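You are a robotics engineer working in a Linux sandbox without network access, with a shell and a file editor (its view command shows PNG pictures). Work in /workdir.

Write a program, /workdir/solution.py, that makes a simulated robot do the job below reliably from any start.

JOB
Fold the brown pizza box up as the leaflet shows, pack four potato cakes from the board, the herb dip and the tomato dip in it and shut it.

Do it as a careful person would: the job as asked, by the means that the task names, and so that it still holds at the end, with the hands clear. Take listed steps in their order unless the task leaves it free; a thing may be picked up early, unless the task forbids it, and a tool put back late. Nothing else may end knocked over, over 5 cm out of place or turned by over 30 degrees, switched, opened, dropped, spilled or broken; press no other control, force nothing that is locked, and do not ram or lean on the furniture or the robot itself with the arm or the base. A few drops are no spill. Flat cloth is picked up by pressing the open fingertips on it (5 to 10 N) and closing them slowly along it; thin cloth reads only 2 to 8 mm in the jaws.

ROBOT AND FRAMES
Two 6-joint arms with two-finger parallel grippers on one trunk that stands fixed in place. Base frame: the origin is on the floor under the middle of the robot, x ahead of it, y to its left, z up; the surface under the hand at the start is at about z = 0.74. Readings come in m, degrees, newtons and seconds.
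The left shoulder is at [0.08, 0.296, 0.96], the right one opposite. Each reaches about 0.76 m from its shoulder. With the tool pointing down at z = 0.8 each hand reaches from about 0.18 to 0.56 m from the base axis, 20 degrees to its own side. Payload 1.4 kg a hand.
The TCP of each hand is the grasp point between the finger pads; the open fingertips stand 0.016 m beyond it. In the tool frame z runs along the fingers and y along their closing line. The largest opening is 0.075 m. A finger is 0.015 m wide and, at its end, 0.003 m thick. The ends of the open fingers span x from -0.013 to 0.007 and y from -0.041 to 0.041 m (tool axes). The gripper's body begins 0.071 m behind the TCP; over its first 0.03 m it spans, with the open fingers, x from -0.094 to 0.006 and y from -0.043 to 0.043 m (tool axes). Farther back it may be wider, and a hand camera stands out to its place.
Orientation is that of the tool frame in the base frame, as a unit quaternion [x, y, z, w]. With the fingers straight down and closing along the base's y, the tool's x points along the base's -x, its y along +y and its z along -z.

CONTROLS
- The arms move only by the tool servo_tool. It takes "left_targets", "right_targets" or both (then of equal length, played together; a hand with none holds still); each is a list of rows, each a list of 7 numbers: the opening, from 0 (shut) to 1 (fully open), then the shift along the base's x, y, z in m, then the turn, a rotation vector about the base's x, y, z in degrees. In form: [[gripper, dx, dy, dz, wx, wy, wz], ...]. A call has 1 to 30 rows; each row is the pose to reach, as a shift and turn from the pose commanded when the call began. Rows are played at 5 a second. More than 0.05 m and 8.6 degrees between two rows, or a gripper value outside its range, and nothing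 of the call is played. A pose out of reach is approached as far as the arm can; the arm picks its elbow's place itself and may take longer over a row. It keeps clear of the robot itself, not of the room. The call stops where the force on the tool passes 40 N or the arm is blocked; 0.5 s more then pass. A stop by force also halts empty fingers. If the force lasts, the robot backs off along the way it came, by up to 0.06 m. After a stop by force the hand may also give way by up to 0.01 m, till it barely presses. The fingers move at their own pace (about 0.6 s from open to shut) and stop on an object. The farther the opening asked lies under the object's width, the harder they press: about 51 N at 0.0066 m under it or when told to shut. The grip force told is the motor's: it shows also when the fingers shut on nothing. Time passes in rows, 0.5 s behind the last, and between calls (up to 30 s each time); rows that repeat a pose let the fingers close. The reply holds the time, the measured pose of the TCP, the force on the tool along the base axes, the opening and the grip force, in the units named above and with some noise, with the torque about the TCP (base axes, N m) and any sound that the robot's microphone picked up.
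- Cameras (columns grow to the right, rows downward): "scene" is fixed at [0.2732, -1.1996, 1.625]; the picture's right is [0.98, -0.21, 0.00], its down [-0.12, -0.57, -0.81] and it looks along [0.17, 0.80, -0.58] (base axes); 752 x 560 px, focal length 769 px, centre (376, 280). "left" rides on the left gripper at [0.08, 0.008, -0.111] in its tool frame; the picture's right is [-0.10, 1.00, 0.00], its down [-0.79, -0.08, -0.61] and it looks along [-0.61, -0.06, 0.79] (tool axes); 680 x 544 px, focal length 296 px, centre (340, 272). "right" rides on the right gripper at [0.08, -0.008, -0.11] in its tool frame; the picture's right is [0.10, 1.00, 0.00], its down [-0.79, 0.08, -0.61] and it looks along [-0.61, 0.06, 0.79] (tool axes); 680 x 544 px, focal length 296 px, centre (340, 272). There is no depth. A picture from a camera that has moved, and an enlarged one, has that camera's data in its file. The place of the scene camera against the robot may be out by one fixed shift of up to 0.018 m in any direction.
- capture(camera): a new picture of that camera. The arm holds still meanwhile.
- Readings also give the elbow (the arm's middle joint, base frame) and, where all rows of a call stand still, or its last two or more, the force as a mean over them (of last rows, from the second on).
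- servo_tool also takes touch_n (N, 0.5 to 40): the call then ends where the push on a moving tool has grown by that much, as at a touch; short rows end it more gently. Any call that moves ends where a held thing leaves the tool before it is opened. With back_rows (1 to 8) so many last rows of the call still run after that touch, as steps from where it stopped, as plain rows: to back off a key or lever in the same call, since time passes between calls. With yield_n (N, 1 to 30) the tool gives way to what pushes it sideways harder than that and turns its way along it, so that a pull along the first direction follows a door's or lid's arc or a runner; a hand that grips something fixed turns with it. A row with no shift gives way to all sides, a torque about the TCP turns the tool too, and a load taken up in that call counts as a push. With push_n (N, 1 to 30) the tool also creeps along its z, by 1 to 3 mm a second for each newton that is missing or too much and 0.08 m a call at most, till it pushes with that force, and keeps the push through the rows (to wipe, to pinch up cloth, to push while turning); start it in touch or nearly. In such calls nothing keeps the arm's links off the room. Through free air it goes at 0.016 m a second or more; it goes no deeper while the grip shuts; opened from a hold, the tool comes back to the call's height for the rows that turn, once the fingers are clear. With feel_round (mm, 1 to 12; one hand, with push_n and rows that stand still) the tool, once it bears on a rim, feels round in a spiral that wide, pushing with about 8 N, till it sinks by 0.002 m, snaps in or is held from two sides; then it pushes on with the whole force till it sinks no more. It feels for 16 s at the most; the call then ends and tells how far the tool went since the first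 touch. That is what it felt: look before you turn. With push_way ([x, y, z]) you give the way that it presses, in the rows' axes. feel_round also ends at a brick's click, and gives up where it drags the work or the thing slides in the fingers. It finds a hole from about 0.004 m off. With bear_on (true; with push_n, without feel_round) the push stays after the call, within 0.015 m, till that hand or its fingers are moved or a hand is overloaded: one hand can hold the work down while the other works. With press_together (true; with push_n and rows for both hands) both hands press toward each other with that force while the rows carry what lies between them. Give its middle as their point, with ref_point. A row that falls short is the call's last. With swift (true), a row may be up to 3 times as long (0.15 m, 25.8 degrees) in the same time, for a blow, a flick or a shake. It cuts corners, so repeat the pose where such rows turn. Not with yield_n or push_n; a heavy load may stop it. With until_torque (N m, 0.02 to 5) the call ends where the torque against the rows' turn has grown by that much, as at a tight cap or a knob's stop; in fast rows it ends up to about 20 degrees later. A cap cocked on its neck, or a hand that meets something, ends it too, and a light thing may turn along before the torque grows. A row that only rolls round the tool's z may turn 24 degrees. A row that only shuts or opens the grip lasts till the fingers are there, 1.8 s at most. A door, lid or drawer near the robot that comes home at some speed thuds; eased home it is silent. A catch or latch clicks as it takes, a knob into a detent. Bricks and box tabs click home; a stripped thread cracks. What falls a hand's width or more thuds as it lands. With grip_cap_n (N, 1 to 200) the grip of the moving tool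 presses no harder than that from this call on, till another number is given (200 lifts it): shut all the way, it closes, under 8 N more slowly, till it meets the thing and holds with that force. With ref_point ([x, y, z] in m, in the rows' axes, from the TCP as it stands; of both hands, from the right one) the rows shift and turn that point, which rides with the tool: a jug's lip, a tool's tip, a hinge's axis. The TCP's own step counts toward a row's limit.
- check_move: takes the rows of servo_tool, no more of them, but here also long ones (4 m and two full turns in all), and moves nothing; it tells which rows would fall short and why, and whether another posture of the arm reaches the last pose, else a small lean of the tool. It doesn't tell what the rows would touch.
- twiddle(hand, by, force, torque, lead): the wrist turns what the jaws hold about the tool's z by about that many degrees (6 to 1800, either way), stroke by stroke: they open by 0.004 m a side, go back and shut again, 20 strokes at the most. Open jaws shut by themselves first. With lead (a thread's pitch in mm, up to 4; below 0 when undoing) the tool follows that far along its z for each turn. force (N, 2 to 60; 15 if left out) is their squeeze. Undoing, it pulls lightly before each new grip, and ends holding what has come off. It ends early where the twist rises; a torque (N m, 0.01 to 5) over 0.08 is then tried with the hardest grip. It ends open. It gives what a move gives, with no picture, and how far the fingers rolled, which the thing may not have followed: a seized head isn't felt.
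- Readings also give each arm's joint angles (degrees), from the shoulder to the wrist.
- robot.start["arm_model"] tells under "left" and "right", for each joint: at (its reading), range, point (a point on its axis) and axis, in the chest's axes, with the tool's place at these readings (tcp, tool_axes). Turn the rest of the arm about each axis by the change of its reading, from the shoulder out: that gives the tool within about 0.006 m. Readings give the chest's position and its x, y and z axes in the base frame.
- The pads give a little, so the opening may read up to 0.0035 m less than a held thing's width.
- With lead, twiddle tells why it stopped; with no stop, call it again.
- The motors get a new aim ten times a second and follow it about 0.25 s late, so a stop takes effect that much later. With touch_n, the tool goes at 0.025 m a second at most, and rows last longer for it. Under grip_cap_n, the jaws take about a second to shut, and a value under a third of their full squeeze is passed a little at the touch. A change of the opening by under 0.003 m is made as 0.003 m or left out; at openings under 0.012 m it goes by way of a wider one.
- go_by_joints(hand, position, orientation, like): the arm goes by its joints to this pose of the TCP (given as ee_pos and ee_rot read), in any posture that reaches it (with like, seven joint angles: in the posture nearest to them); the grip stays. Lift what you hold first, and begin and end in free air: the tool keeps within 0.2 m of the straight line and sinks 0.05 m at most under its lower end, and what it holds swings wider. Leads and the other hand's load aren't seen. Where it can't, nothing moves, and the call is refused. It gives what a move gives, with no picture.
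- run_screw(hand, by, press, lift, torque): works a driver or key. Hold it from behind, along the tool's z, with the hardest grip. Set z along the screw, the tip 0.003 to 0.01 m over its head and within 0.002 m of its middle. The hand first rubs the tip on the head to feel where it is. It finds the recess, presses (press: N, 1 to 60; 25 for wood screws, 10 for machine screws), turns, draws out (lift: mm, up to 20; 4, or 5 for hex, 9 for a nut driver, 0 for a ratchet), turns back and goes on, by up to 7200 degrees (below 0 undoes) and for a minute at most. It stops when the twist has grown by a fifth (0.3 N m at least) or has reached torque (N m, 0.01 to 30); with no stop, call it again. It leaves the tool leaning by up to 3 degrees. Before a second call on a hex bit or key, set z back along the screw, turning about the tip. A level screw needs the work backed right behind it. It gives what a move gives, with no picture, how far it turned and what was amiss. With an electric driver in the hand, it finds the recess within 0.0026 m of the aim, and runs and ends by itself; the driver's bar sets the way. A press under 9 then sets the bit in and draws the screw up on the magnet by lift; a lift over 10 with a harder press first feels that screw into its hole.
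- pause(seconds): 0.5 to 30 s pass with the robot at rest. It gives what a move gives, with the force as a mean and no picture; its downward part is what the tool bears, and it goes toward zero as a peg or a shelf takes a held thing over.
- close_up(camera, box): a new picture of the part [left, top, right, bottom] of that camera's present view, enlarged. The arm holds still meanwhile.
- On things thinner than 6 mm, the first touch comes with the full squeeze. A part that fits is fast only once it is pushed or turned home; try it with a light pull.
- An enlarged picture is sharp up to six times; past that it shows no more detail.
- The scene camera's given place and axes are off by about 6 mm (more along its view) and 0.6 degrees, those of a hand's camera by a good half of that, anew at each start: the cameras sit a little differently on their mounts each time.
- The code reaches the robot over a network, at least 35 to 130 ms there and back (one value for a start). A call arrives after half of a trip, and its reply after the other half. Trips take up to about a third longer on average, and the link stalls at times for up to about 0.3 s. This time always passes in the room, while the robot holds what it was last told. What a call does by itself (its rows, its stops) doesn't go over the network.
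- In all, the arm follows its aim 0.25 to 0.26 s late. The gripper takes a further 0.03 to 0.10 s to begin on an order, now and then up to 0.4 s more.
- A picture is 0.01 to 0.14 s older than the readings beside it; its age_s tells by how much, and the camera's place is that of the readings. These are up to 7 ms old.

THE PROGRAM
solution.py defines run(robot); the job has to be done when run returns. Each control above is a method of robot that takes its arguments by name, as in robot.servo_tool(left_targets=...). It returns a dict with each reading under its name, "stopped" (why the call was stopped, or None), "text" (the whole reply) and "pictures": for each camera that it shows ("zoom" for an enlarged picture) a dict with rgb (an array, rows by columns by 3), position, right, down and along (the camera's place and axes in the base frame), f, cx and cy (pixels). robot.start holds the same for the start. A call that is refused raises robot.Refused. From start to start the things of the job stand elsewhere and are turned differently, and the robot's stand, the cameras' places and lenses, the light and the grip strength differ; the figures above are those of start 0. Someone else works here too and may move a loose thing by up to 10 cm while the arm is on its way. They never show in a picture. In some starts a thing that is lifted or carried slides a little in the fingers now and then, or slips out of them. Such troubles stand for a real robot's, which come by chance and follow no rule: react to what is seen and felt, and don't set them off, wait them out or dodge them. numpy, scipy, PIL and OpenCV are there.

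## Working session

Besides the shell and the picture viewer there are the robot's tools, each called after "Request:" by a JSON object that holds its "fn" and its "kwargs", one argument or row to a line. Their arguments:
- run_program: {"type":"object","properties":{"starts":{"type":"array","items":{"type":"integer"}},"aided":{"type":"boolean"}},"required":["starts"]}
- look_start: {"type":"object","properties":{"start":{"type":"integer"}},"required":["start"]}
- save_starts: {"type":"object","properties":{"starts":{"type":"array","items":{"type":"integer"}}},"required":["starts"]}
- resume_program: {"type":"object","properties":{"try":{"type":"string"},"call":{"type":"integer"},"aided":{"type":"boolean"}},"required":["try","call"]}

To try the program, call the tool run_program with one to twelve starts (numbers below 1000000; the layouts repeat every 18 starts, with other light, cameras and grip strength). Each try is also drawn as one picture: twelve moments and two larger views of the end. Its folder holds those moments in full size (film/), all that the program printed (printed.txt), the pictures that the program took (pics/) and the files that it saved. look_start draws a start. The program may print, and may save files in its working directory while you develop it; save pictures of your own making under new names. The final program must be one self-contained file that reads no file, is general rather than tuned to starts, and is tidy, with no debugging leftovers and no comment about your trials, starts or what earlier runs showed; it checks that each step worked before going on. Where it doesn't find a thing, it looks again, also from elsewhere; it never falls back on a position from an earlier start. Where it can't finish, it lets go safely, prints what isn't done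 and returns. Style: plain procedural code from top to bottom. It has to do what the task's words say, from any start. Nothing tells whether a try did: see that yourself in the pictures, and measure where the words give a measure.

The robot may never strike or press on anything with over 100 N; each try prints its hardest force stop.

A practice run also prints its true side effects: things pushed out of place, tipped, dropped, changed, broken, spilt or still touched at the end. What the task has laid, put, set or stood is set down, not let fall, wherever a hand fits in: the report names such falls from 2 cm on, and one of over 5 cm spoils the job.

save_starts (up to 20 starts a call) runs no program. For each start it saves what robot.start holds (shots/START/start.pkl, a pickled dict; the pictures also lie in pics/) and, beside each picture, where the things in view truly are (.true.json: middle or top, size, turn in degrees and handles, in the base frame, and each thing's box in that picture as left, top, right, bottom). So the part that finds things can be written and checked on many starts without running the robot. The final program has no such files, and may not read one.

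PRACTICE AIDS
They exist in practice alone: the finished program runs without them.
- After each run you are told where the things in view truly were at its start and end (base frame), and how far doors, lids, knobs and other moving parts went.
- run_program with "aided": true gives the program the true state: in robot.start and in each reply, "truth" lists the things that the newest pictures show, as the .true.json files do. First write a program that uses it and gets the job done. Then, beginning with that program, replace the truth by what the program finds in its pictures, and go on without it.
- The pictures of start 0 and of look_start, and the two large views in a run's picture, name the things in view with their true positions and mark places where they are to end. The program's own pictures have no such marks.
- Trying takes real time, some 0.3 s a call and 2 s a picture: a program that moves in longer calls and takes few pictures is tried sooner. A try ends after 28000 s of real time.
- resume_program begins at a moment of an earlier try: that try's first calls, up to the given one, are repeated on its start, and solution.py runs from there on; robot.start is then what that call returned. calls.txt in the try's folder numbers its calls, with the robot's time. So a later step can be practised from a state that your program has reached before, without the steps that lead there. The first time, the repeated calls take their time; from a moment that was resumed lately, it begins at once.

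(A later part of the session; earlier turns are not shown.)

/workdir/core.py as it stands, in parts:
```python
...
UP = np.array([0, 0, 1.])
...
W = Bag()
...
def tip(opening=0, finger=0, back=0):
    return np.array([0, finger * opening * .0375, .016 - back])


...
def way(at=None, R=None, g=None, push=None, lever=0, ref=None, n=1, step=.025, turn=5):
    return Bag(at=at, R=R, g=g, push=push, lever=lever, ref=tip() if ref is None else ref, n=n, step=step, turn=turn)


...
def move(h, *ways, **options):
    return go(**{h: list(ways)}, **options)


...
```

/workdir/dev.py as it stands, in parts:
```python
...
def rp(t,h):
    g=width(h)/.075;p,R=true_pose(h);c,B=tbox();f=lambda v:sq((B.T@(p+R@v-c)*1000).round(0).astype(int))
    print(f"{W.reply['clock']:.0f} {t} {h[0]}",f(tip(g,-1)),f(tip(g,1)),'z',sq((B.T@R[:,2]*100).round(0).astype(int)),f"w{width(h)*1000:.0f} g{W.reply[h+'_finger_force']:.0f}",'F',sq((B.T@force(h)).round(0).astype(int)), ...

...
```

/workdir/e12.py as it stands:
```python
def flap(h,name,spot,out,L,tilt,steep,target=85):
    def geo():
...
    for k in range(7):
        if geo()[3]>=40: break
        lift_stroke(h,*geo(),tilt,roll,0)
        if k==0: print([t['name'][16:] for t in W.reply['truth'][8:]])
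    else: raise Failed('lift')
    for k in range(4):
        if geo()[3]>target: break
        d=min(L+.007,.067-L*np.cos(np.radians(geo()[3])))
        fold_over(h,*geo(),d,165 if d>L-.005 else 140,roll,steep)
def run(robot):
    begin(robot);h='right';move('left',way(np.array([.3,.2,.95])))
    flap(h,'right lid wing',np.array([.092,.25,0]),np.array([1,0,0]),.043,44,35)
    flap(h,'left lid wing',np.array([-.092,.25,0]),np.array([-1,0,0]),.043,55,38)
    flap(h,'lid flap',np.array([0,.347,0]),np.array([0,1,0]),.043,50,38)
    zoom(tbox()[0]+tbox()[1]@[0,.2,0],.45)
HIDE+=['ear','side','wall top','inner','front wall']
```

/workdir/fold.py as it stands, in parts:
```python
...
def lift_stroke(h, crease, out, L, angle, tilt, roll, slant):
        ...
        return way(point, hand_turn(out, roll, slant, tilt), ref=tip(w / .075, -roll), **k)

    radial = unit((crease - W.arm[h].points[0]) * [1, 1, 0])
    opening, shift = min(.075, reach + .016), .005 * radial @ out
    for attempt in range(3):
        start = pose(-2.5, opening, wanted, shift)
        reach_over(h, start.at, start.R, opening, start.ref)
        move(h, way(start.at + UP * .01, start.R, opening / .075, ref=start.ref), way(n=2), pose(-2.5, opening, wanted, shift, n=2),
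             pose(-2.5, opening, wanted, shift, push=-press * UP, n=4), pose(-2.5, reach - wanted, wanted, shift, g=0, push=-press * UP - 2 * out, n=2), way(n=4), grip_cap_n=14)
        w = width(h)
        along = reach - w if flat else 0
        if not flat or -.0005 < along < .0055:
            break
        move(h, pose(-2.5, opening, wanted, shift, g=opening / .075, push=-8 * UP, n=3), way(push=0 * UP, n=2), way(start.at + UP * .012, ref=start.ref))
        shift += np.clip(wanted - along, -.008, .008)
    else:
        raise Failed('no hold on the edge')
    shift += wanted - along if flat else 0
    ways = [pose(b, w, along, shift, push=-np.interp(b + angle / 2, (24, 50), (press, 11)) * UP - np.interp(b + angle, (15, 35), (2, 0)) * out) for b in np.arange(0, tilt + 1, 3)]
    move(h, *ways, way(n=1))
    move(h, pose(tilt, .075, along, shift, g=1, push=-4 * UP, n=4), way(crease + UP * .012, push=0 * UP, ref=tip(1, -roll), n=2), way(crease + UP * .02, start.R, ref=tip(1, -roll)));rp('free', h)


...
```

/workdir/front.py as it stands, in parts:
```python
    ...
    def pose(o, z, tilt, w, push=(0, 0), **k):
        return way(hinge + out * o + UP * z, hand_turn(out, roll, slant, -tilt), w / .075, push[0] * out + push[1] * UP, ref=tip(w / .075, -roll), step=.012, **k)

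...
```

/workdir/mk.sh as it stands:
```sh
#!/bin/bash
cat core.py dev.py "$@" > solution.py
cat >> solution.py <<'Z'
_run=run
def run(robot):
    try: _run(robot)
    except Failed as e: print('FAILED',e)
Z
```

```bash
cd /workdir; python - <<'E'
s=open('fold.py').read()
s=s.replace("way(n=4), grip_cap_n=14)\n","way(n=4), grip_cap_n=14);rp('close', h)\n").replace("move(h, *ways, way(n=1))\n","move(h, *ways, way(n=1));rp('rot', h)\n")
s=s.replace("move(h, pose(tilt, .075, along, shift, g=1, push=-4 * UP, n=4), way(crease + UP * .012, push=0 * UP, ref=tip(1, -roll), n=2), way(crease + UP * .02, start.R, ref=tip(1, -roll)))",
"move(h, pose(tilt, opening, along, shift, g=opening / .075, push=-4 * UP, n=4), way(crease + UP * .012, push=0 * UP, ref=start.ref, n=2), way(crease + UP * .02, start.R, ref=start.ref))")
open('fold.py','w').write(s)
s=open('e12.py').read()
s=s.replace("        if k==0: print([t['name'][16:] for t in W.reply['truth'][8:]])\n","")
open('e12.py','w').write(s)
E
./mk.sh fold.py front.py e12.py
```

```text
(no output)
```

Request:
{"fn": "resume_program", "kwargs": {
  "try": "046_start3",
  "call": 292,
  "aided": true
}}

```text
start 3: the program ran to its end; ended at 471 s after 31 calls; force stops 0; side effects: none; picture: runs/050_start3/film.png
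truly, at the start (base frame, m): brown pizza box middle [0.457, -0.194, 0.741], turned 170.0 degrees; potato cake middle [0.482, 0.121, 0.758], turned -156.0 degrees; brown pizza box inside top [0.457, -0.195, 0.743], turned 170.0 degrees; potato cake middle [0.421, 0.182, 0.758], turned 134.0 degrees; potato cake middle [0.485, 0.241, 0.758], turned -86.0 degrees; potato cake middle [0.546, 0.181, 0.758], turned -16.0 degrees; herb dip middle [0.55, 0.305, 0.761], turned -46.0 degrees; tomato dip middle [0.609, 0.243, 0.761], turned -46.0 degrees; brown pizza box right front ear middle [0.359, -0.047, 0.741], turned to -0.0 degrees (shut 90.0, open 0.0); brown pizza box right side middle [0.337, -0.173, 0.741], turned to 0.0 degrees (shut 90.0, open 0.0); brown pizza box front wall middle [0.479, -0.068, 0.741], turned to -0.0 degrees (shut 90.0, open 0.0); brown pizza box wall top middle [0.484, -0.04, 0.741], turned to -0.0 degrees (shut 90.0, open 0.0); board middle [0.516, 0.213, 0.744], turned -46.0 degrees; brown pizza box inner wall middle [0.489, -0.012, 0.741], turned to 0.0 degrees (shut 90.0, open 0.0); brown pizza box right back ear middle [0.315, -0.298, 0.741], turned to 0.0 degrees (shut 90.0, open 0.0); brown pizza box back wall middle [0.436, -0.319, 0.741], turned to -0.0 degrees (shut 90.0, open 0.0)
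truly, at the end (base frame, m): brown pizza box middle [0.399, -0.186, 0.742], turned 179.0 degrees; potato cake middle [0.482, 0.121, 0.758], turned -156.0 degrees; brown pizza box inside top [0.399, -0.187, 0.743], turned 179.0 degrees; potato cake middle [0.421, 0.182, 0.758], turned 134.0 degrees; potato cake middle [0.485, 0.241, 0.758], turned -86.0 degrees; potato cake middle [0.546, 0.181, 0.758], turned -16.0 degrees; herb dip middle [0.55, 0.305, 0.761], turned -46.0 degrees; tomato dip middle [0.609, 0.243, 0.761], turned -46.0 degrees; brown pizza box right lid wing middle [0.281, -0.436, 0.743], turned to 4.2 degrees (shut 90.0, open 0.0); brown pizza box lid middle [0.393, -0.435, 0.741], turned to 0.0 degrees (shut 90.0, open 0.0); brown pizza box right back ear middle [0.328, -0.284, 0.768], turned to 87.0 degrees (shut 90.0, open 0.0); brown pizza box lid flap middle [0.39, -0.552, 0.742], turned to 0.2 degrees (shut 90.0, open 0.0); brown pizza box back wall middle [0.396, -0.313, 0.742], turned to -0.0 degrees (shut 90.0, open 0.0); brown pizza box left lid wing middle [0.505, -0.441, 0.742], turned to 0.2 degrees (shut 90.0, open 0.0); brown pizza box left back ear middle [0.465, -0.287, 0.768], turned to 86.0 degrees (shut 90.0, open 0.0); brown pizza box right side middle [0.302, -0.183, 0.767], turned to 88.8 degrees (shut 90.0, open 0.0)
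truly, parts that move: brown pizza box right front ear turns from 90 (shut) to 0 (open) degrees: -0 at the start, -0 to 89.6 on the way, 89.6 at the end; brown pizza box right side turns from 90 (shut) to 0 (open) degrees: 0 at the start, 0 to 88.8 on the way, 88.8 at the end; brown pizza box front wall turns from 90 (shut) to 0 (open) degrees: -0 at the start, -0 to 89.6 on the way, 89.6 at the end; brown pizza box wall top turns from 90 (shut) to 0 (open) degrees: -0 at the start, -0 to 78.4 on the way, 78.4 at the end; brown pizza box inner wall turns from 90 (shut) to 0 (open) degrees: 0 at the start, 0 to 100.6 on the way, 100.6 at the end; brown pizza box right back ear turns from 90 (shut) to 0 (open) degrees: 0 at the start, 0 to 87 on the way, 87 at the end; brown pizza box back wall turns from 90 (shut) to 0 (open) degrees: -0 at the start, -0.1 to -0 on the way, -0 at the end; brown pizza box left side turns from 90 (shut) to 0 (open) degrees: 88.8 at the start, 88.8 to 88.8 on the way, 88.8 at the end
sync left [  0.1   0.9 -12.7] [0.564 0.469 0.114] 
sync right [ -0.8  -0.3 -13.5] [-0.32   0.806  0.1  ] 
447 close r 129,249,-2 91,249,0 z -4,-2,-100 w38 g15 F 5,0,21 @384,-183,742 179 t0 
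450 rot r 89,249,2 89,249,2 z 64,1,-77 w0 g9 F 6,-2,10 @382,-186,742 179 t0 rlw=4
454 free r 152,246,19 93,245,19 z -1,0,-100 w59 g0 F -4,2,-2 @382,-186,742 179 t0 rlw=4
458 close r 131,245,-2 95,245,0 z -5,-3,-100 w36 g12 F 5,-2,21 @382,-186,742 179 t0 
463 close r 132,244,-1 95,244,0 z -4,-2,-100 w37 g15 F 5,0,20 @387,-186,742 179 t0 
469 close r 133,244,-1 101,244,0 z -5,-3,-100 w32 g10 F 4,-1,18 @396,-186,742 179 t1 
FAILED no hold on the edge
```

```bash
cd /workdir && ls && cat core.py
```

```text
cal0.pkl
cal3.pkl
core.py
dev.py
e1.py
e10.py
e11.py
e12.py
e2.py
e3.py
e4.py
e5.py
e6.py
e7.py
e8.py
e9.py
fold.py
front.py
last.sh
lib.py
mk.sh
off.py
offc.py
old
pics
pr.sh
runs
sheet.py
shots
solution.py
start0
t1.py
tools.py
v
vis.py
import re
import numpy as np
import cv2
from types import SimpleNamespace as Bag
from scipy.spatial.transform import Rotation as Rot

HANDS = ('left', 'right')
UP = np.array([0, 0, 1.])
USED = [0, 1, 3, 4, 5, 6]
FRICTION = np.array([.35, 1.2, .9, .75, .75, .75])
STIFFNESS = np.radians([80, 80, 80, 10, 10, 10])
W = Bag()


class Failed(Exception):
    pass


def unit(v):
    v = np.asarray(v, float)
    return v / np.linalg.norm(v)


def rot(axis, deg):
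    x, y, z = unit(axis)
    K = np.array([[0, -z, y], [z, 0, -x], [-y, x, 0]])
    return np.eye(3) + np.sin(np.radians(deg)) * K + (1 - np.cos(np.radians(deg))) * K @ K


def rotvec(R):
    return Rot.from_matrix(R).as_rotvec()


def lean(towards, deg):
    return unit(towards) * np.sin(np.radians(deg)) - UP * np.cos(np.radians(deg))


def tool(z, y):
    z = unit(z)
    y = unit(y - z * (y @ z))
    return np.column_stack([np.cross(y, z), y, z])


def tip(opening=0, finger=0, back=0):
    return np.array([0, finger * opening * .0375, .016 - back])


def forward(h, q):
    a = W.arm[h]
    R, t, axes, points = np.eye(3), np.zeros(3), [], []
    for axis, point, angle in zip(a.axes, a.points, q - a.zero):
        axes.append(R @ axis)
        points.append(R @ point + t)
        Q = rot(axis, angle)
        t, R = t + R @ (point - Q @ point), R @ Q
    return R @ a.tcp + t, R @ a.tool, np.array(axes), np.array(points)


def inverse(h, p, R, q, steps=40, slack=0):
    limits = W.arm[h].limits + [-slack, slack]
    for _ in range(steps):
        p0, R0, axes, points = forward(h, q)
        e = np.r_[p - p0, .2 * rotvec(R @ R0.T)]
        if np.abs(e).max() < 2e-5:
            break
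        J = np.vstack([np.cross(axes, p0 - points).T, .2 * axes.T])
        dq = np.degrees(np.linalg.solve(J.T @ J + 1e-5 * np.eye(6), J.T @ e))
        q = np.clip(q + dq * min(1, 25 / np.abs(dq).max()), limits[:, 0], limits[:, 1])
    return q, np.linalg.norm(e)


def read_pose(h):
    return np.array(W.reply[h + '_ee_pos']), Rot.from_quat(W.reply[h + '_ee_rot']).as_matrix()


def read_joints(h):
    return inverse(h, *read_pose(h), np.array(W.reply[h + '_joint angles'])[USED], slack=10)[0]


def true_pose(h):
    return forward(h, read_joints(h) + W.arm[h].offset)[:2]


def width(h):
    return W.reply[h + '_gripper_width']


def force(h):
    return np.array(W.reply[h + '_wrist_force'])


def adopt(h, sent=None):
    a = W.arm[h]
    a.q, a.slip, a.trim, a.push = read_joints(h), np.zeros(6), np.zeros(6), np.zeros(3)
    a.sent = sent or read_pose(h)
    a.p, a.R = true_pose(h)


def set_up(robot):
    W.robot, W.reply, W.arm = robot, robot.start, {}
    for h in HANDS:
        m = robot.start['arm_model'][h]
        chest = np.array([0, 0, .96])
        W.arm[h] = Bag(zero=np.array(m['at'])[USED], points=np.array(m['point'])[USED] + chest,
                       axes=np.array([unit(m['axis'][j]) for j in USED]), limits=np.array(m['range'])[USED],
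                       tcp=np.array(m['tcp']) + chest, tool=Rot.from_matrix(np.array(m['tool_axes']).T).as_matrix(),
                       offset=np.zeros(6), g=min(1, width(h) / .075))
        adopt(h)


def way(at=None, R=None, g=None, push=None, lever=0, ref=None, n=1, step=.025, turn=5):
    return Bag(at=at, R=R, g=g, push=push, lever=lever, ref=tip() if ref is None else ref, n=n, step=step, turn=turn)


def between(p0, R0, p1, R1, n):
    w = rotvec(R1 @ R0.T)
    return [(p0 + (p1 - p0) * k / n, Rot.from_rotvec(w * k / n).as_matrix() @ R0) for k in range(1, n + 1)]


def row_count(p0, R0, p1, R1, step, turn):
    return int(np.ceil(max(np.linalg.norm(p1 - p0) / step, np.degrees(np.linalg.norm(rotvec(R1 @ R0.T))) / turn, 1e-9)))


def plan(h, ways):
    a = W.arm[h]
    p, R, g, push, q, rows = a.p, a.R, a.g, a.push, a.q + a.offset, []
    for w in ways:
        start = p + R @ w.ref
        goal, R1 = start if w.at is None else np.asarray(w.at, float), R if w.R is None else w.R
        push1 = push if w.push is None else np.asarray(w.push, float)
        g = g if w.g is None else w.g
        n = max(w.n, row_count(start, R, goal, R1, w.step, w.turn))
        for k, (point, Rk) in enumerate(between(start, R, goal, R1, n), 1):
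            p = point - Rk @ w.ref
            q, miss = inverse(h, p, Rk, q)
            rows.append(Bag(p=p, R=Rk, q=q - a.offset, g=g, push=push + (push1 - push) * k / n, point=point + w.lever, miss=miss))
        R, push = R1, push1
    return rows


def command(h, row):
    a = W.arm[h]
    a.slip = np.clip(a.slip + (row.q - a.q) / (.08 + .08 * np.linalg.norm(row.push)), -1, 1)
    a.q, a.p, a.R, a.g, a.push = row.q, row.p, row.R, row.g, row.push
    p, R, axes, points = forward(h, row.q)
    load = np.cross(row.point - points, row.push)
    weight = np.cross(p + R @ [-.04, 0, -.09] - points, -UP)
    sag = np.array([0, 0, 0, -5.7, -6.9, 0]) * (axes * weight).sum(1) - [0, .1, .1, 0, 0, 0]
    a.cmd = np.clip(row.q + a.trim + a.slip * FRICTION + sag + (axes * load).sum(1) / STIFFNESS, a.limits[:, 0] + .2, a.limits[:, 1] - .2)
    return forward(h, a.cmd)[:2]


def play(plans, holding=False, **options):
    """Send the planned rows; False where the robot stopped early."""
    last, rows, origin = {h: W.arm[h].sent for h in plans}, {h: [] for h in plans}, []
    for k in range(max(map(len, plans.values()))):
        goals = {h: command(h, v[min(k, len(v) - 1)]) for h, v in plans.items()}
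        parts = max(row_count(*last[h], *goals[h], .048, 8.3) for h in plans)
        for h in plans:
            rows[h] += [(*pose, W.arm[h].g) for pose in between(*last[h], *goals[h], parts)]
        origin += [k] * parts
        last = goals
    done = 0
    while done < len(origin):
        targets = {h: np.array([[g, *(p - W.arm[h].sent[0]), *np.degrees(rotvec(R @ W.arm[h].sent[1].T))] for p, R, g in v[done:done + 30]])
                   for h, v in rows.items()}
        count = min(np.argmax(np.r_[np.linalg.norm(t[:, 4:], axis=1), 180] > 150) for t in targets.values())
        targets = {h + '_targets': t[:count].tolist() for h, t in targets.items()}
        verdict = W.robot.check_move(**targets)['text']
        if 'short' in verdict:
            for h in plans:
                adopt(h, W.arm[h].sent)
            raise Failed('a move is out of reach: ' + verdict)
        W.reply = W.robot.servo_tool(**targets, **options)
        for h, v in rows.items():
            W.arm[h].sent = v[done + count - 1][:2]
        trace()
        if W.reply['stopped'] or 'out of reach' in W.reply['text']:
            for h in HANDS:
                adopt(h)
            row = re.search(r'stopped in row (\d+).*left the tool', W.reply['text'])
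            if row and not holding:
                k = origin[min(done + int(row[1]), len(origin) - 1)]
                return play({h: v[min(k, len(v) - 1):] for h, v in plans.items()}, **options)
            return False
        done += count
    return True


def go(left=None, right=None, **options):
    plans = {h: plan(h, w if isinstance(w, list) else [w]) for h, w in zip(HANDS, (left, right)) if w is not None}
    for h, v in plans.items():
        if max(r.miss for r in v) > .004:
            raise Failed(f'a move is out of the {h} hand\'s reach')
    return play(plans, **options)


def move(h, *ways, **options):
    return go(**{h: list(ways)}, **options)


def trim(h, gain=1):
    """Lean the command against whatever keeps the arm off its planned pose; a gain of 0 takes that back."""
    a = W.arm[h]
    a.trim = a.trim + gain * (a.q - read_joints(h)) if gain else np.zeros(6)


def solve(h, point, R, ref=None):
    """Joint angles that put the tool's point ref at point, and how far they miss."""
    p = point - R @ (tip() if ref is None else ref)
    a = W.arm[h]
    bearing = np.degrees(np.arctan2(p[1] - a.points[0, 1], p[0] - a.points[0, 0]))
    seed = np.array([bearing, 50, 70, 40, 90, 0.])
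    R0 = forward(h, seed)[1]
    x = R0.T @ R[:, 0]
    seed[5] = np.clip(np.degrees(np.arctan2(x[1], x[0])), -110, 110)
    return inverse(h, p, R, seed, 80)


def easier(h, point, R):
    """R or R rolled by half a turn, whichever leaves the wrist more room."""
    options = [R, R @ np.diag([-1., -1, 1])]
    cost = [miss * 1e4 + abs(q[5]) for q, miss in (solve(h, point, o) for o in options)]
    return options[int(np.argmin(cost))]


def room(h, point, R, ref=None):
    """Degrees left to the nearest joint limit at this pose; negative where it is out of reach."""
    q, miss = solve(h, point, R, ref)
    limits = W.arm[h].limits
    return -miss * 500 if miss > .0005 else min((q - limits[:, 0]).min(), (limits[:, 1] - q).min())


def travel_rows(h, point, R, g=None, ref=None):
    a = W.arm[h]
    goal, miss = solve(h, point, R, ref)
    if miss > .002:
        raise Failed(f'the {h} hand cannot reach {np.round(point, 3)}')
    start = a.q + a.offset
    n = int(np.abs(goal - start).max() / 6) + 1
    rows = []
    for k in range(1, n + 1):
        q = start + (goal - start) * k / n
        p, Rk = forward(h, q)[:2]
        rows.append(Bag(p=p, R=Rk, q=q - a.offset, g=a.g if g is None else g, push=np.zeros(3), point=p, miss=0))
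    return rows + rows[-1:]


def travel(h, point, R, g=None, ref=None):
    return play({h: travel_rows(h, point, R, g, ref)})
```

```bash
cd /workdir && cat dev.py fold.py front.py mk.sh pr.sh
```

```text
np.set_printoptions(precision=3,suppress=True,linewidth=200)
TR={};HIDE=[]
def trace():
    r=W.reply;note(r)
    extra=[l for l in r['text'].split('\n') if not any(k in l.split(':')[0] for k in('clock','_ee_','_force','mean force','_torque','_width','_joint angles','_elbow','joints allow','chest','stops so far'))]
    if extra: print('EXTRA',[e[:220] for e in extra])
def note(r):
    for t in r.get('truth') or []: TR[t['name'].replace('brown pizza box ','')]=t
def angles():
    note(W.reply);b=TR['brown pizza box']
    return f"@{sq(round(x*1000) for x in b['centre'])} {b['yaw']%360:.0f} t{b['tilt']:.0f} "+' '.join(f"{''.join(w[0] for w in t['name'].split()[3:])}={t['now']:.0f}" for t in sorted(W.reply.get('truth',[]),key=lambda t:t['name']) if abs(t.get('now',0))>1.6 and not any(k in t['name'] for k in HIDE))
def tbox():
    note(W.reply);b=TR['brown pizza box'];return np.array([*b['centre'][:2],0.74]),rot(UP,b['yaw'])
def sproj(p,P):
    d=np.asarray(P)-p['position'];z=d@p['along']
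    return np.stack([p['cx']+p['f']*(d@p['right'])/z,p['cy']+p['f']*(d@p['down'])/z],-1)
def zoom(P,size):
    if not hasattr(W,'scene0'): W.scene0=W.robot.start['pictures']['scene'] if 'scene' in W.robot.start.get('pictures',{}) else W.robot.capture(camera='scene')['pictures']['scene']
    p=W.scene0
    u,v=sproj(p,P);w=size/2*p['f']/((np.asarray(P)-p['position'])@p['along']);hh=w*560/752
    u=np.clip(u,w,752-w);v=np.clip(v,hh,560-hh)
    r=W.robot.close_up(camera='scene',box=[int(u-w),int(v-hh),int(u+w),int(v+hh)])
    note(r);return r
def snap(h): r=W.robot.capture(camera=h);note(r);return r
CAL={3:([-.29,-.27,1.12,-1.48,.53,.62],[-.2,.02,.15,-1.31,-.73,-.38]),0:([-.42,.21,.03,1.19,1.13,1.71],[.84,-.31,.59,-1.23,.13,-3.47])}
def usecal(s):
    for h,o in zip(HANDS,CAL[s]): W.arm[h].offset=np.array(o);W.arm[h].p,W.arm[h].R=forward(h,W.arm[h].q+o)[:2]
def sq(a): return ','.join(map(str,a))
def rp(t,h):
    g=width(h)/.075;p,R=true_pose(h);c,B=tbox();f=lambda v:sq((B.T@(p+R@v-c)*1000).round(0).astype(int))
    print(f"{W.reply['clock']:.0f} {t} {h[0]}",f(tip(g,-1)),f(tip(g,1)),'z',sq((B.T@R[:,2]*100).round(0).astype(int)),f"w{width(h)*1000:.0f} g{W.reply[h+'_finger_force']:.0f}",'F',sq((B.T@force(h)).round(0).astype(int)),angles())

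def begin(robot,s=3):
    resumed=robot.start['clock']>1
    set_up(robot);usecal(s);note(robot.start)
    if resumed:
        for h in HANDS:
            p,R=W.arm[h].sent;p=p+UP*.025
            W.reply=robot.go_by_joints(hand=h,position=list(map(float,p)),orientation=list(map(float,Rot.from_matrix(R).as_quat())),like=list(robot.start[h+'_joint angles']))
            adopt(h,(p,R));print('sync',h,(read_pose(h)[0]-p)*1000,np.degrees(rotvec(read_pose(h)[1]@R.T)),W.reply['text'][:0])
        zoom(np.array([.4,-.2,.74]),.5)
def now(n): return TR.get(n,{}).get('now',0)
def see(name,P):
    for size in(.25,.12):
        r=zoom(P,size)
        if any(t['name'].endswith('box '+name) for t in r['truth']): return
    print('not seen',name,[t['name'][10:] for t in r['truth']])
    r=snap('right');print([t['name'][10:] for t in r['truth']])


def hand_turn(out, roll, slant, tilt):
    """The hand astride a crease: closing across it, slanted along it, tilted about it with the fingers pointing out."""
    return rot(np.cross(out, UP), tilt) @ tool(-UP, roll * out) @ rot([0, 1, 0], -slant)


def reach_over(h, point, R, opening, ref, height=.085):
    a = W.arm[h]
    if np.linalg.norm(a.p - point) > .1 or a.R[:, 1] @ R[:, 1] < .8:
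        if a.p[2] < point[2] + height:
            move(h, way(np.r_[a.p[:2], point[2] + height]))
        travel(h, point + UP * height, R, opening / .075, ref)


def lift_stroke(h, crease, out, L, angle, tilt, roll, slant):
    flat = angle < 8
    slope = np.cos(np.radians(angle))
    reach, wanted, press = L * slope, .0025 if flat else -.003, 20 if flat else 16

    def pose(tilt, w, along, shift=0, **k):
        t = np.radians(angle + max(tilt, 0)) * (along > 0)
        point = crease + out * (along * np.cos(t) + shift) + UP * (.003 + along * np.sin(t))
        return way(point, hand_turn(out, roll, slant, tilt), ref=tip(w / .075, -roll), **k)

    radial = unit((crease - W.arm[h].points[0]) * [1, 1, 0])
    opening, shift = min(.075, reach + .016), .005 * radial @ out
    for attempt in range(3):
        start = pose(-2.5, opening, wanted, shift)
        reach_over(h, start.at, start.R, opening, start.ref)
        move(h, way(start.at + UP * .01, start.R, opening / .075, ref=start.ref), way(n=2), pose(-2.5, opening, wanted, shift, n=2),
             pose(-2.5, opening, wanted, shift, push=-press * UP, n=4), pose(-2.5, reach - wanted, wanted, shift, g=0, push=-press * UP - 2 * out, n=2), way(n=4), grip_cap_n=14);rp('close', h)
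        w = width(h)
        along = reach - w if flat else 0
        if not flat or -.0005 < along < .0055:
            break
        move(h, pose(-2.5, opening, wanted, shift, g=opening / .075, push=-8 * UP, n=3), way(push=0 * UP, n=2), way(start.at + UP * .012, ref=start.ref))
        shift += np.clip(wanted - along, -.008, .008)
    else:
        raise Failed('no hold on the edge')
    shift += wanted - along if flat else 0
    ways = [pose(b, w, along, shift, push=-np.interp(b + angle / 2, (24, 50), (press, 11)) * UP - np.interp(b + angle, (15, 35), (2, 0)) * out) for b in np.arange(0, tilt + 1, 3)]
    move(h, *ways, way(n=1));rp('rot', h)
    move(h, pose(tilt, opening, along, shift, g=opening / .075, push=-4 * UP, n=4), way(crease + UP * .012, push=0 * UP, ref=start.ref, n=2), way(crease + UP * .02, start.R, ref=start.ref));rp('free', h)


def straddle(L, inside, angle, steepest):
    """Tilt and opening of a hand whose inner fingertip stands inside the crease while its outer finger holds the flap at this angle."""
    t = np.radians(angle)
    if angle < 90 + steepest:
        b = np.radians(np.interp(angle, (55, 80 + steepest), (3, steepest)))
        return np.degrees(b), min(.075, (inside + L * np.cos(t)) * np.cos(b) + (L * np.sin(t) - .003) * np.sin(b) + .0015 * np.sin(t - b))
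    b = np.radians(steepest)
    r = np.interp(angle, (90 + steepest, 170), (inside * np.sin(b) + .003 * np.cos(b), min(L - .009, inside - .01)))
    across, up = inside + r * np.cos(t) + .0015 * np.sin(t), r * np.sin(t) - .0015 * np.cos(t) - .003
    return np.degrees(np.arctan2(up, across)), np.hypot(across, up)


def fold_over(h, crease, out, L, angle, inside, goal, roll, steepest, press=15):
    def pose(tilt, w, lift=0, drawn=0, **k):
        point = crease + out * (shift - inside - drawn) + UP * (.003 + .003 * np.sin(np.radians(tilt)) + lift)
        return way(point, hand_turn(out, roll, 0, tilt), w / .075, ref=tip(w / .075, -roll), **k)

    shift = .005 * unit((crease - W.arm[h].points[0]) * [1, 1, 0]) @ out
    start = pose(3, .075, .06)
    reach_over(h, start.at, start.R, .075, start.ref, .03)
    move(h, start, way(n=4), grip_cap_n=30)
    for attempt in range(3):
        move(h, pose(3, .075, .008), way(n=2), pose(3, .075, n=2), pose(3, .075, push=-press * UP, n=4), way(n=1))
        p, R = true_pose(h)
        landed = (crease - p - R @ tip(1, -roll)) @ out
        if abs(landed - inside) < .003:
            break
        move(h, pose(3, .075, push=0 * UP, n=3), pose(3, .075, .01))
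        shift += landed - inside
    angles = np.arange(goal, angle, -5)[::-1]
    drawn = lambda a: np.interp(a, (90, 150), (0, .006))
    move(h, *[pose(*straddle(L, landed, a, steepest), drawn=drawn(a), push=-press * UP - np.interp(a, (angle, 110, 145, 170), (1.5, 4, 4, 2)) * out) for a in angles], way(n=12));rp('over', h)
    move(h, *[pose(*straddle(L, landed, a, steepest), drawn=drawn(goal), push=-np.interp(a, (90, goal), (8, press)) * UP) for a in np.arange(goal - 10, 85, -10)],
         pose(5, .075, drawn=drawn(goal), push=-5 * UP, n=2), pose(3, .075, .005, drawn(goal), push=0 * UP, n=2), pose(3, .075, .07, drawn(goal)));rp('free', h)


def fold_ear(h, c, B, side, end, wall, goal, press, slant=0):
    hinge = c + B @ [side * .0965, end * .0985, .036]
    leaning = B[:, 0] * side * .043 * np.cos(np.radians(wall))

    def pose(turn, roll, shift=0, **k):
        Q = rot(UP * side * end, turn)
        return way(hinge + Q @ B @ [0, end * .043, 0] + shift, Q @ tool(-UP, roll * B[:, 0]) @ rot([0, 1, 0], -slant), turn=8, **k)

    roll = max((1, -1), key=lambda r: min(room(h, pose(a, r).at, pose(a, r).R) for a in (0, goal / 2, goal)))
    start = pose(0, roll, leaning)
    reach_over(h, start.at, start.R, .035, start.ref, .05)
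    move(h, way(start.at + UP * .04, start.R, .45), start, way(n=2), way(g=.1, n=2), pose(0, roll, g=0, n=3), way(n=2), grip_cap_n=35)
    lever = lambda a: c + B @ [side * .0965, 0, 0] - pose(a, roll).at
    move(h, *[pose(a, roll, push=-press * UP, lever=lever(a)) for a in [*np.linspace(0, goal, 23), *[goal] * 6]]);rp('bent', h)
    move(h, *[pose(a, roll, push=0 * UP) for a in np.linspace(goal, 90, 11)[1:]], way(g=.3, n=3), way(pose(90, roll).at + UP * .05));rp('free', h)


def carry(h, c, B, grip, across, c2, B2):
    R = easier(h, c + B @ grip, tool(-UP, B @ across))
    reach_over(h, c + B @ grip, R, .05, tip(), .06)
    move(h, way(c + B @ grip + UP * .04, R, .6), way(c + B @ grip), way(n=1), way(g=0, n=6), grip_cap_n=35)
    move(h, way(c + B @ grip + UP * .004), way(c2 + B2 @ grip + UP * .004, B2 @ B.T @ R, step=.015, turn=4), way(c2 + B2 @ grip, n=2))
    move(h, way(g=.5, n=3), way(c2 + B2 @ grip + UP * .05));rp('carry', h)


def P(x,y,yaw): return np.array([x,y,.74]),rot(UP,yaw)


def drag(h, spot, shift):
    R = easier(h, spot, tool(-UP, np.cross(UP, unit(shift))))
    travel(h, spot + UP * .08, R, .6)
    move(h, way(spot + UP * .012), way(n=1), way(spot + UP * .003, n=2), way(push=-9 * UP, n=3))
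    move(h, way(spot + UP * .003 + shift, push=-9 * UP + 3.5 * unit(shift), step=.012), way(n=2))
    move(h, way(push=0 * UP, n=3), way(spot + shift + UP * .08));rp('drag', h)


def best_roll(h, crease, out, tilt):
    return max((1, -1), key=lambda r: min(room(h, crease, hand_turn(out, r, 0, t)) for t in (0, tilt)))


def hold_down(h, c, B, spot, press):
    R = easier(h, c + B @ spot, hand_turn(-B[:, 1], 1, 0, 22))
    reach_over(h, c + B @ spot, R, .002, tip(), .09)
    move(h, way(c + B @ spot + UP * .015, R, 0), way(n=1), way(c + B @ spot + UP * .003, n=2), way(push=-press * UP, n=4))


def curl(wall, top, along):
    """Point on the inner wall's outer face (outward, up) and that face's normal, for given crease angles."""
    a = np.radians([wall, wall + top, wall + 2 * top])
    normal = np.array([np.sin(a[2]), -np.cos(a[2])])
    return np.array([np.cos(a), np.sin(a)]) @ [.051, .0069, along] + .0015 * normal, normal


def roll_front(h, c, B, x=0, slant=22, along=.035):
    out, hinge = -B[:, 1], c + B @ [x, -.1015, .0015]
    roll = max((1, -1), key=lambda r: hand_turn(out, r, 0, 0)[:, 0] @ B[:, 0])

    def pose(o, z, tilt, w, push=(0, 0), **k):
        return way(hinge + out * o + UP * z, hand_turn(out, roll, slant, -tilt), w / .075, push[0] * out + push[1] * UP, ref=tip(w / .075, -roll), step=.012, **k)

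    def stage(wall, top, tilt, spare=None):
        point, normal = curl(wall, top, along)
        t, a = np.radians([tilt, wall])
        point = point + normal * .003 * np.clip(np.sin(np.radians(tilt + 180 - wall - 2 * top) - np.pi / 2), 0, 1)
        w = 0 if spare is None else (.0015 - point @ [np.sin(a), -np.cos(a)]) / np.sin(a + t) + spare
        push = -normal * .006 * (.4 * top + 9.5) / along - np.array([np.interp(top, (36, 60, 90), (0, 4, 3)), 0])
        return pose(*point, tilt, w, push * (top < 85))

    def seg(name, *ways, gain=.7, **k):
        move(h, *ways, way(n=1), **k);rp(name, h)
        print('   err', (B.T @ (true_pose(h)[0] - W.arm[h].p) * 1000).round(0))
        trim(h, gain)

    start = pose(.125, .006, 50, 0)
    reach_over(h, start.at, start.R, 0, start.ref, .06)
    move(h, start, way(n=1), pose(.09, .006, 50, 0, (-1, 0)), grip_cap_n=40)
    seg('half', stage(12, 8, 50), stage(30, 12, 50), stage(45, 17, 48))
    seg('up', stage(55, 23, 46), stage(62, 31, 45))
    seg('over', stage(62, 32, 45, .018), stage(67, 42, 44, .004))
    seg('flat', stage(72, 54, 36, 0))
    zoom(hinge+UP*.03,.25)
    seg('down', stage(79, 63, 26, 0))
    seg('in', stage(85, 72, 14, 0))
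    seg('near', stage(89, 81, 4, 0))
    seg('shut', stage(90, 90, 0, 0), way(g=0, n=12), gain=0, grip_cap_n=14)


def press_rim(h, c, B, x, forces):
    spot = c + B @ [x, -.0945, .058]
    R = tool(lean(-B[:, 1], 15), B[:, 0])
    R = R if R[:, 0] @ B[:, 1] > 0 else R @ np.diag([-1., -1, 1])
    move(h, way(push=0 * UP, n=3), way(W.arm[h].p + UP * .07))
    print('room', room(h, spot, R))
    travel(h, spot + B[:, 1] * .05 + UP * .03, R, 0)
    move(h, way(spot + UP * .015), way(n=2));rp('above', h)
    move(h, way(spot, n=2), way(push=-5 * UP, n=2));rp('on', h)
    for f in forces:
        move(h, way(push=-f * UP, n=2), way(n=1));rp(f'p{f}', h)
    move(h, way(push=0 * UP, n=3), way(spot + UP * .02), way(spot + B[:, 1] * .05 + UP * .05));rp('off', h)
#!/bin/bash
cat core.py dev.py "$@" > solution.py
cat >> solution.py <<'Z'
_run=run
def run(robot):
    try: _run(robot)
    except Failed as e: print('FAILED',e)
Z
#!/bin/bash
# pr.sh [from] [to]
grep -v '^ *File\|^    [a-z~^]' $(./last.sh)/printed.txt | cut -c1-170 | sed -n "${1:-1},${2:-200}p"
```

```bash
cd /workdir && cat e8.py e11.py e12.py
```

```text
def bring(h,x,y):
    c,B=tbox();d=np.array([x,y,.74])-c
    if np.linalg.norm(d)>.012: drag(h,c+B@[0,.06,0],d)
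def side(h,sg,name,y,tilt,steep,at):
    def geo():
        c,B=tbox();return c+B@[sg*.0965,y,0],sg*B[:,0],.0511,TR[name]['now']
    zoom(geo()[0],.3);roll=best_roll(h,*geo()[:2],tilt)
    for k in range(7):
        if geo()[3]>=40: break
        lift_stroke(h,*geo(),tilt,roll,0)
    else: raise Failed('lift')
    for k in range(5):
        if geo()[3]>80.5: break
        bring(h,*at)
        d=min(.057,.067-.0511*np.cos(np.radians(geo()[3])))
        fold_over(h,*geo(),d,158 if d>.038 else 135,roll,steep)
def run(robot):
    set_up(robot);usecal(3);note(robot.start);h='right'
    bring(h,.39,-.21)
    for k in range(3):
        c,B=tbox();zoom(c+B@[0,-.14,.02],.26)
        a=now('inner wall')+now('wall top')
        if a>20: break
        lift_stroke(h,c+B@[0,-.1594,0],-B[:,1],.0502,a,48,best_roll(h,c+B@[0,-.1594,0],-B[:,1],0),0)
    side(h,1,'right side',.04,42,33,(.385,-.21))
    side(h,-1,'left side',.04,55,38,(.395,-.21))
    for sg,name,at in((1,'right side',P(.385,-.2,172)),(-1,'left side',P(.385,-.25,186))):
        zoom(tbox()[0],.35)
        carry(h,*tbox(),np.array([.098,0,.03]),np.array([1,0,0]),*at)
        for end in(-1,1):
            zoom(tbox()[0],.35)
            fold_ear(h,*tbox(),sg,end,TR[name]['now'],166,3.5)
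    zoom(tbox()[0],.35)
    carry(h,*tbox(),np.array([.098,0,.03]),np.array([1,0,0]),*P(.39,-.18,180))
    zoom(tbox()[0],.35)
    print('MARK',W.reply['clock'])
    hold_down(h,*tbox(),np.array([0,0,0]),15);rp('hold',h)
    roll_front('left',*tbox())
    zoom(tbox()[0],.4)
def run(robot):
    begin(robot);h='right'
    zoom(tbox()[0],.35)
    hold_down(h,*tbox(),np.array([.035,.025,0]),15);rp('hold',h)
    roll_front('left',*tbox(),x=.05)
    print('MARK',W.reply['clock'])
    zoom(tbox()[0]+tbox()[1]@[0,-.1,.03],.25)
    press_rim(h,*tbox(),-.065,(10,16,22,28,34))
    zoom(tbox()[0]+tbox()[1]@[0,-.1,.03],.25)
    move('left',way(g=1,push=0*UP,n=6));rp('open','left');move('left',way(W.arm['left'].p+UP*.07));rp('open','left')
def flap(h,name,spot,out,L,tilt,steep,target=85):
    def geo():
        c,B=tbox();return c+B@spot,B@out,L,now(name)
    c,B=tbox();move(h,way(W.arm[h].p*[1,1,0]+UP*.86));travel(h,c+B@[0,.2,.11],tool(-UP,np.array([0,1.,0])));zoom(c+B@[0,.2,0],.4);roll=best_roll(h,*geo()[:2],tilt)
    for k in range(7):
        if geo()[3]>=40: break
        lift_stroke(h,*geo(),tilt,roll,0)
    else: raise Failed('lift')
    for k in range(4):
        if geo()[3]>target: break
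        d=min(L+.007,.067-L*np.cos(np.radians(geo()[3])))
        fold_over(h,*geo(),d,165 if d>L-.005 else 140,roll,steep)
def run(robot):
    begin(robot);h='right';move('left',way(np.array([.3,.2,.95])))
    flap(h,'right lid wing',np.array([.092,.25,0]),np.array([1,0,0]),.043,44,35)
    flap(h,'left lid wing',np.array([-.092,.25,0]),np.array([-1,0,0]),.043,55,38)
    flap(h,'lid flap',np.array([0,.347,0]),np.array([0,1,0]),.043,50,38)
    zoom(tbox()[0]+tbox()[1]@[0,.2,0],.45)
HIDE+=['ear','side','wall top','inner','front wall']
```

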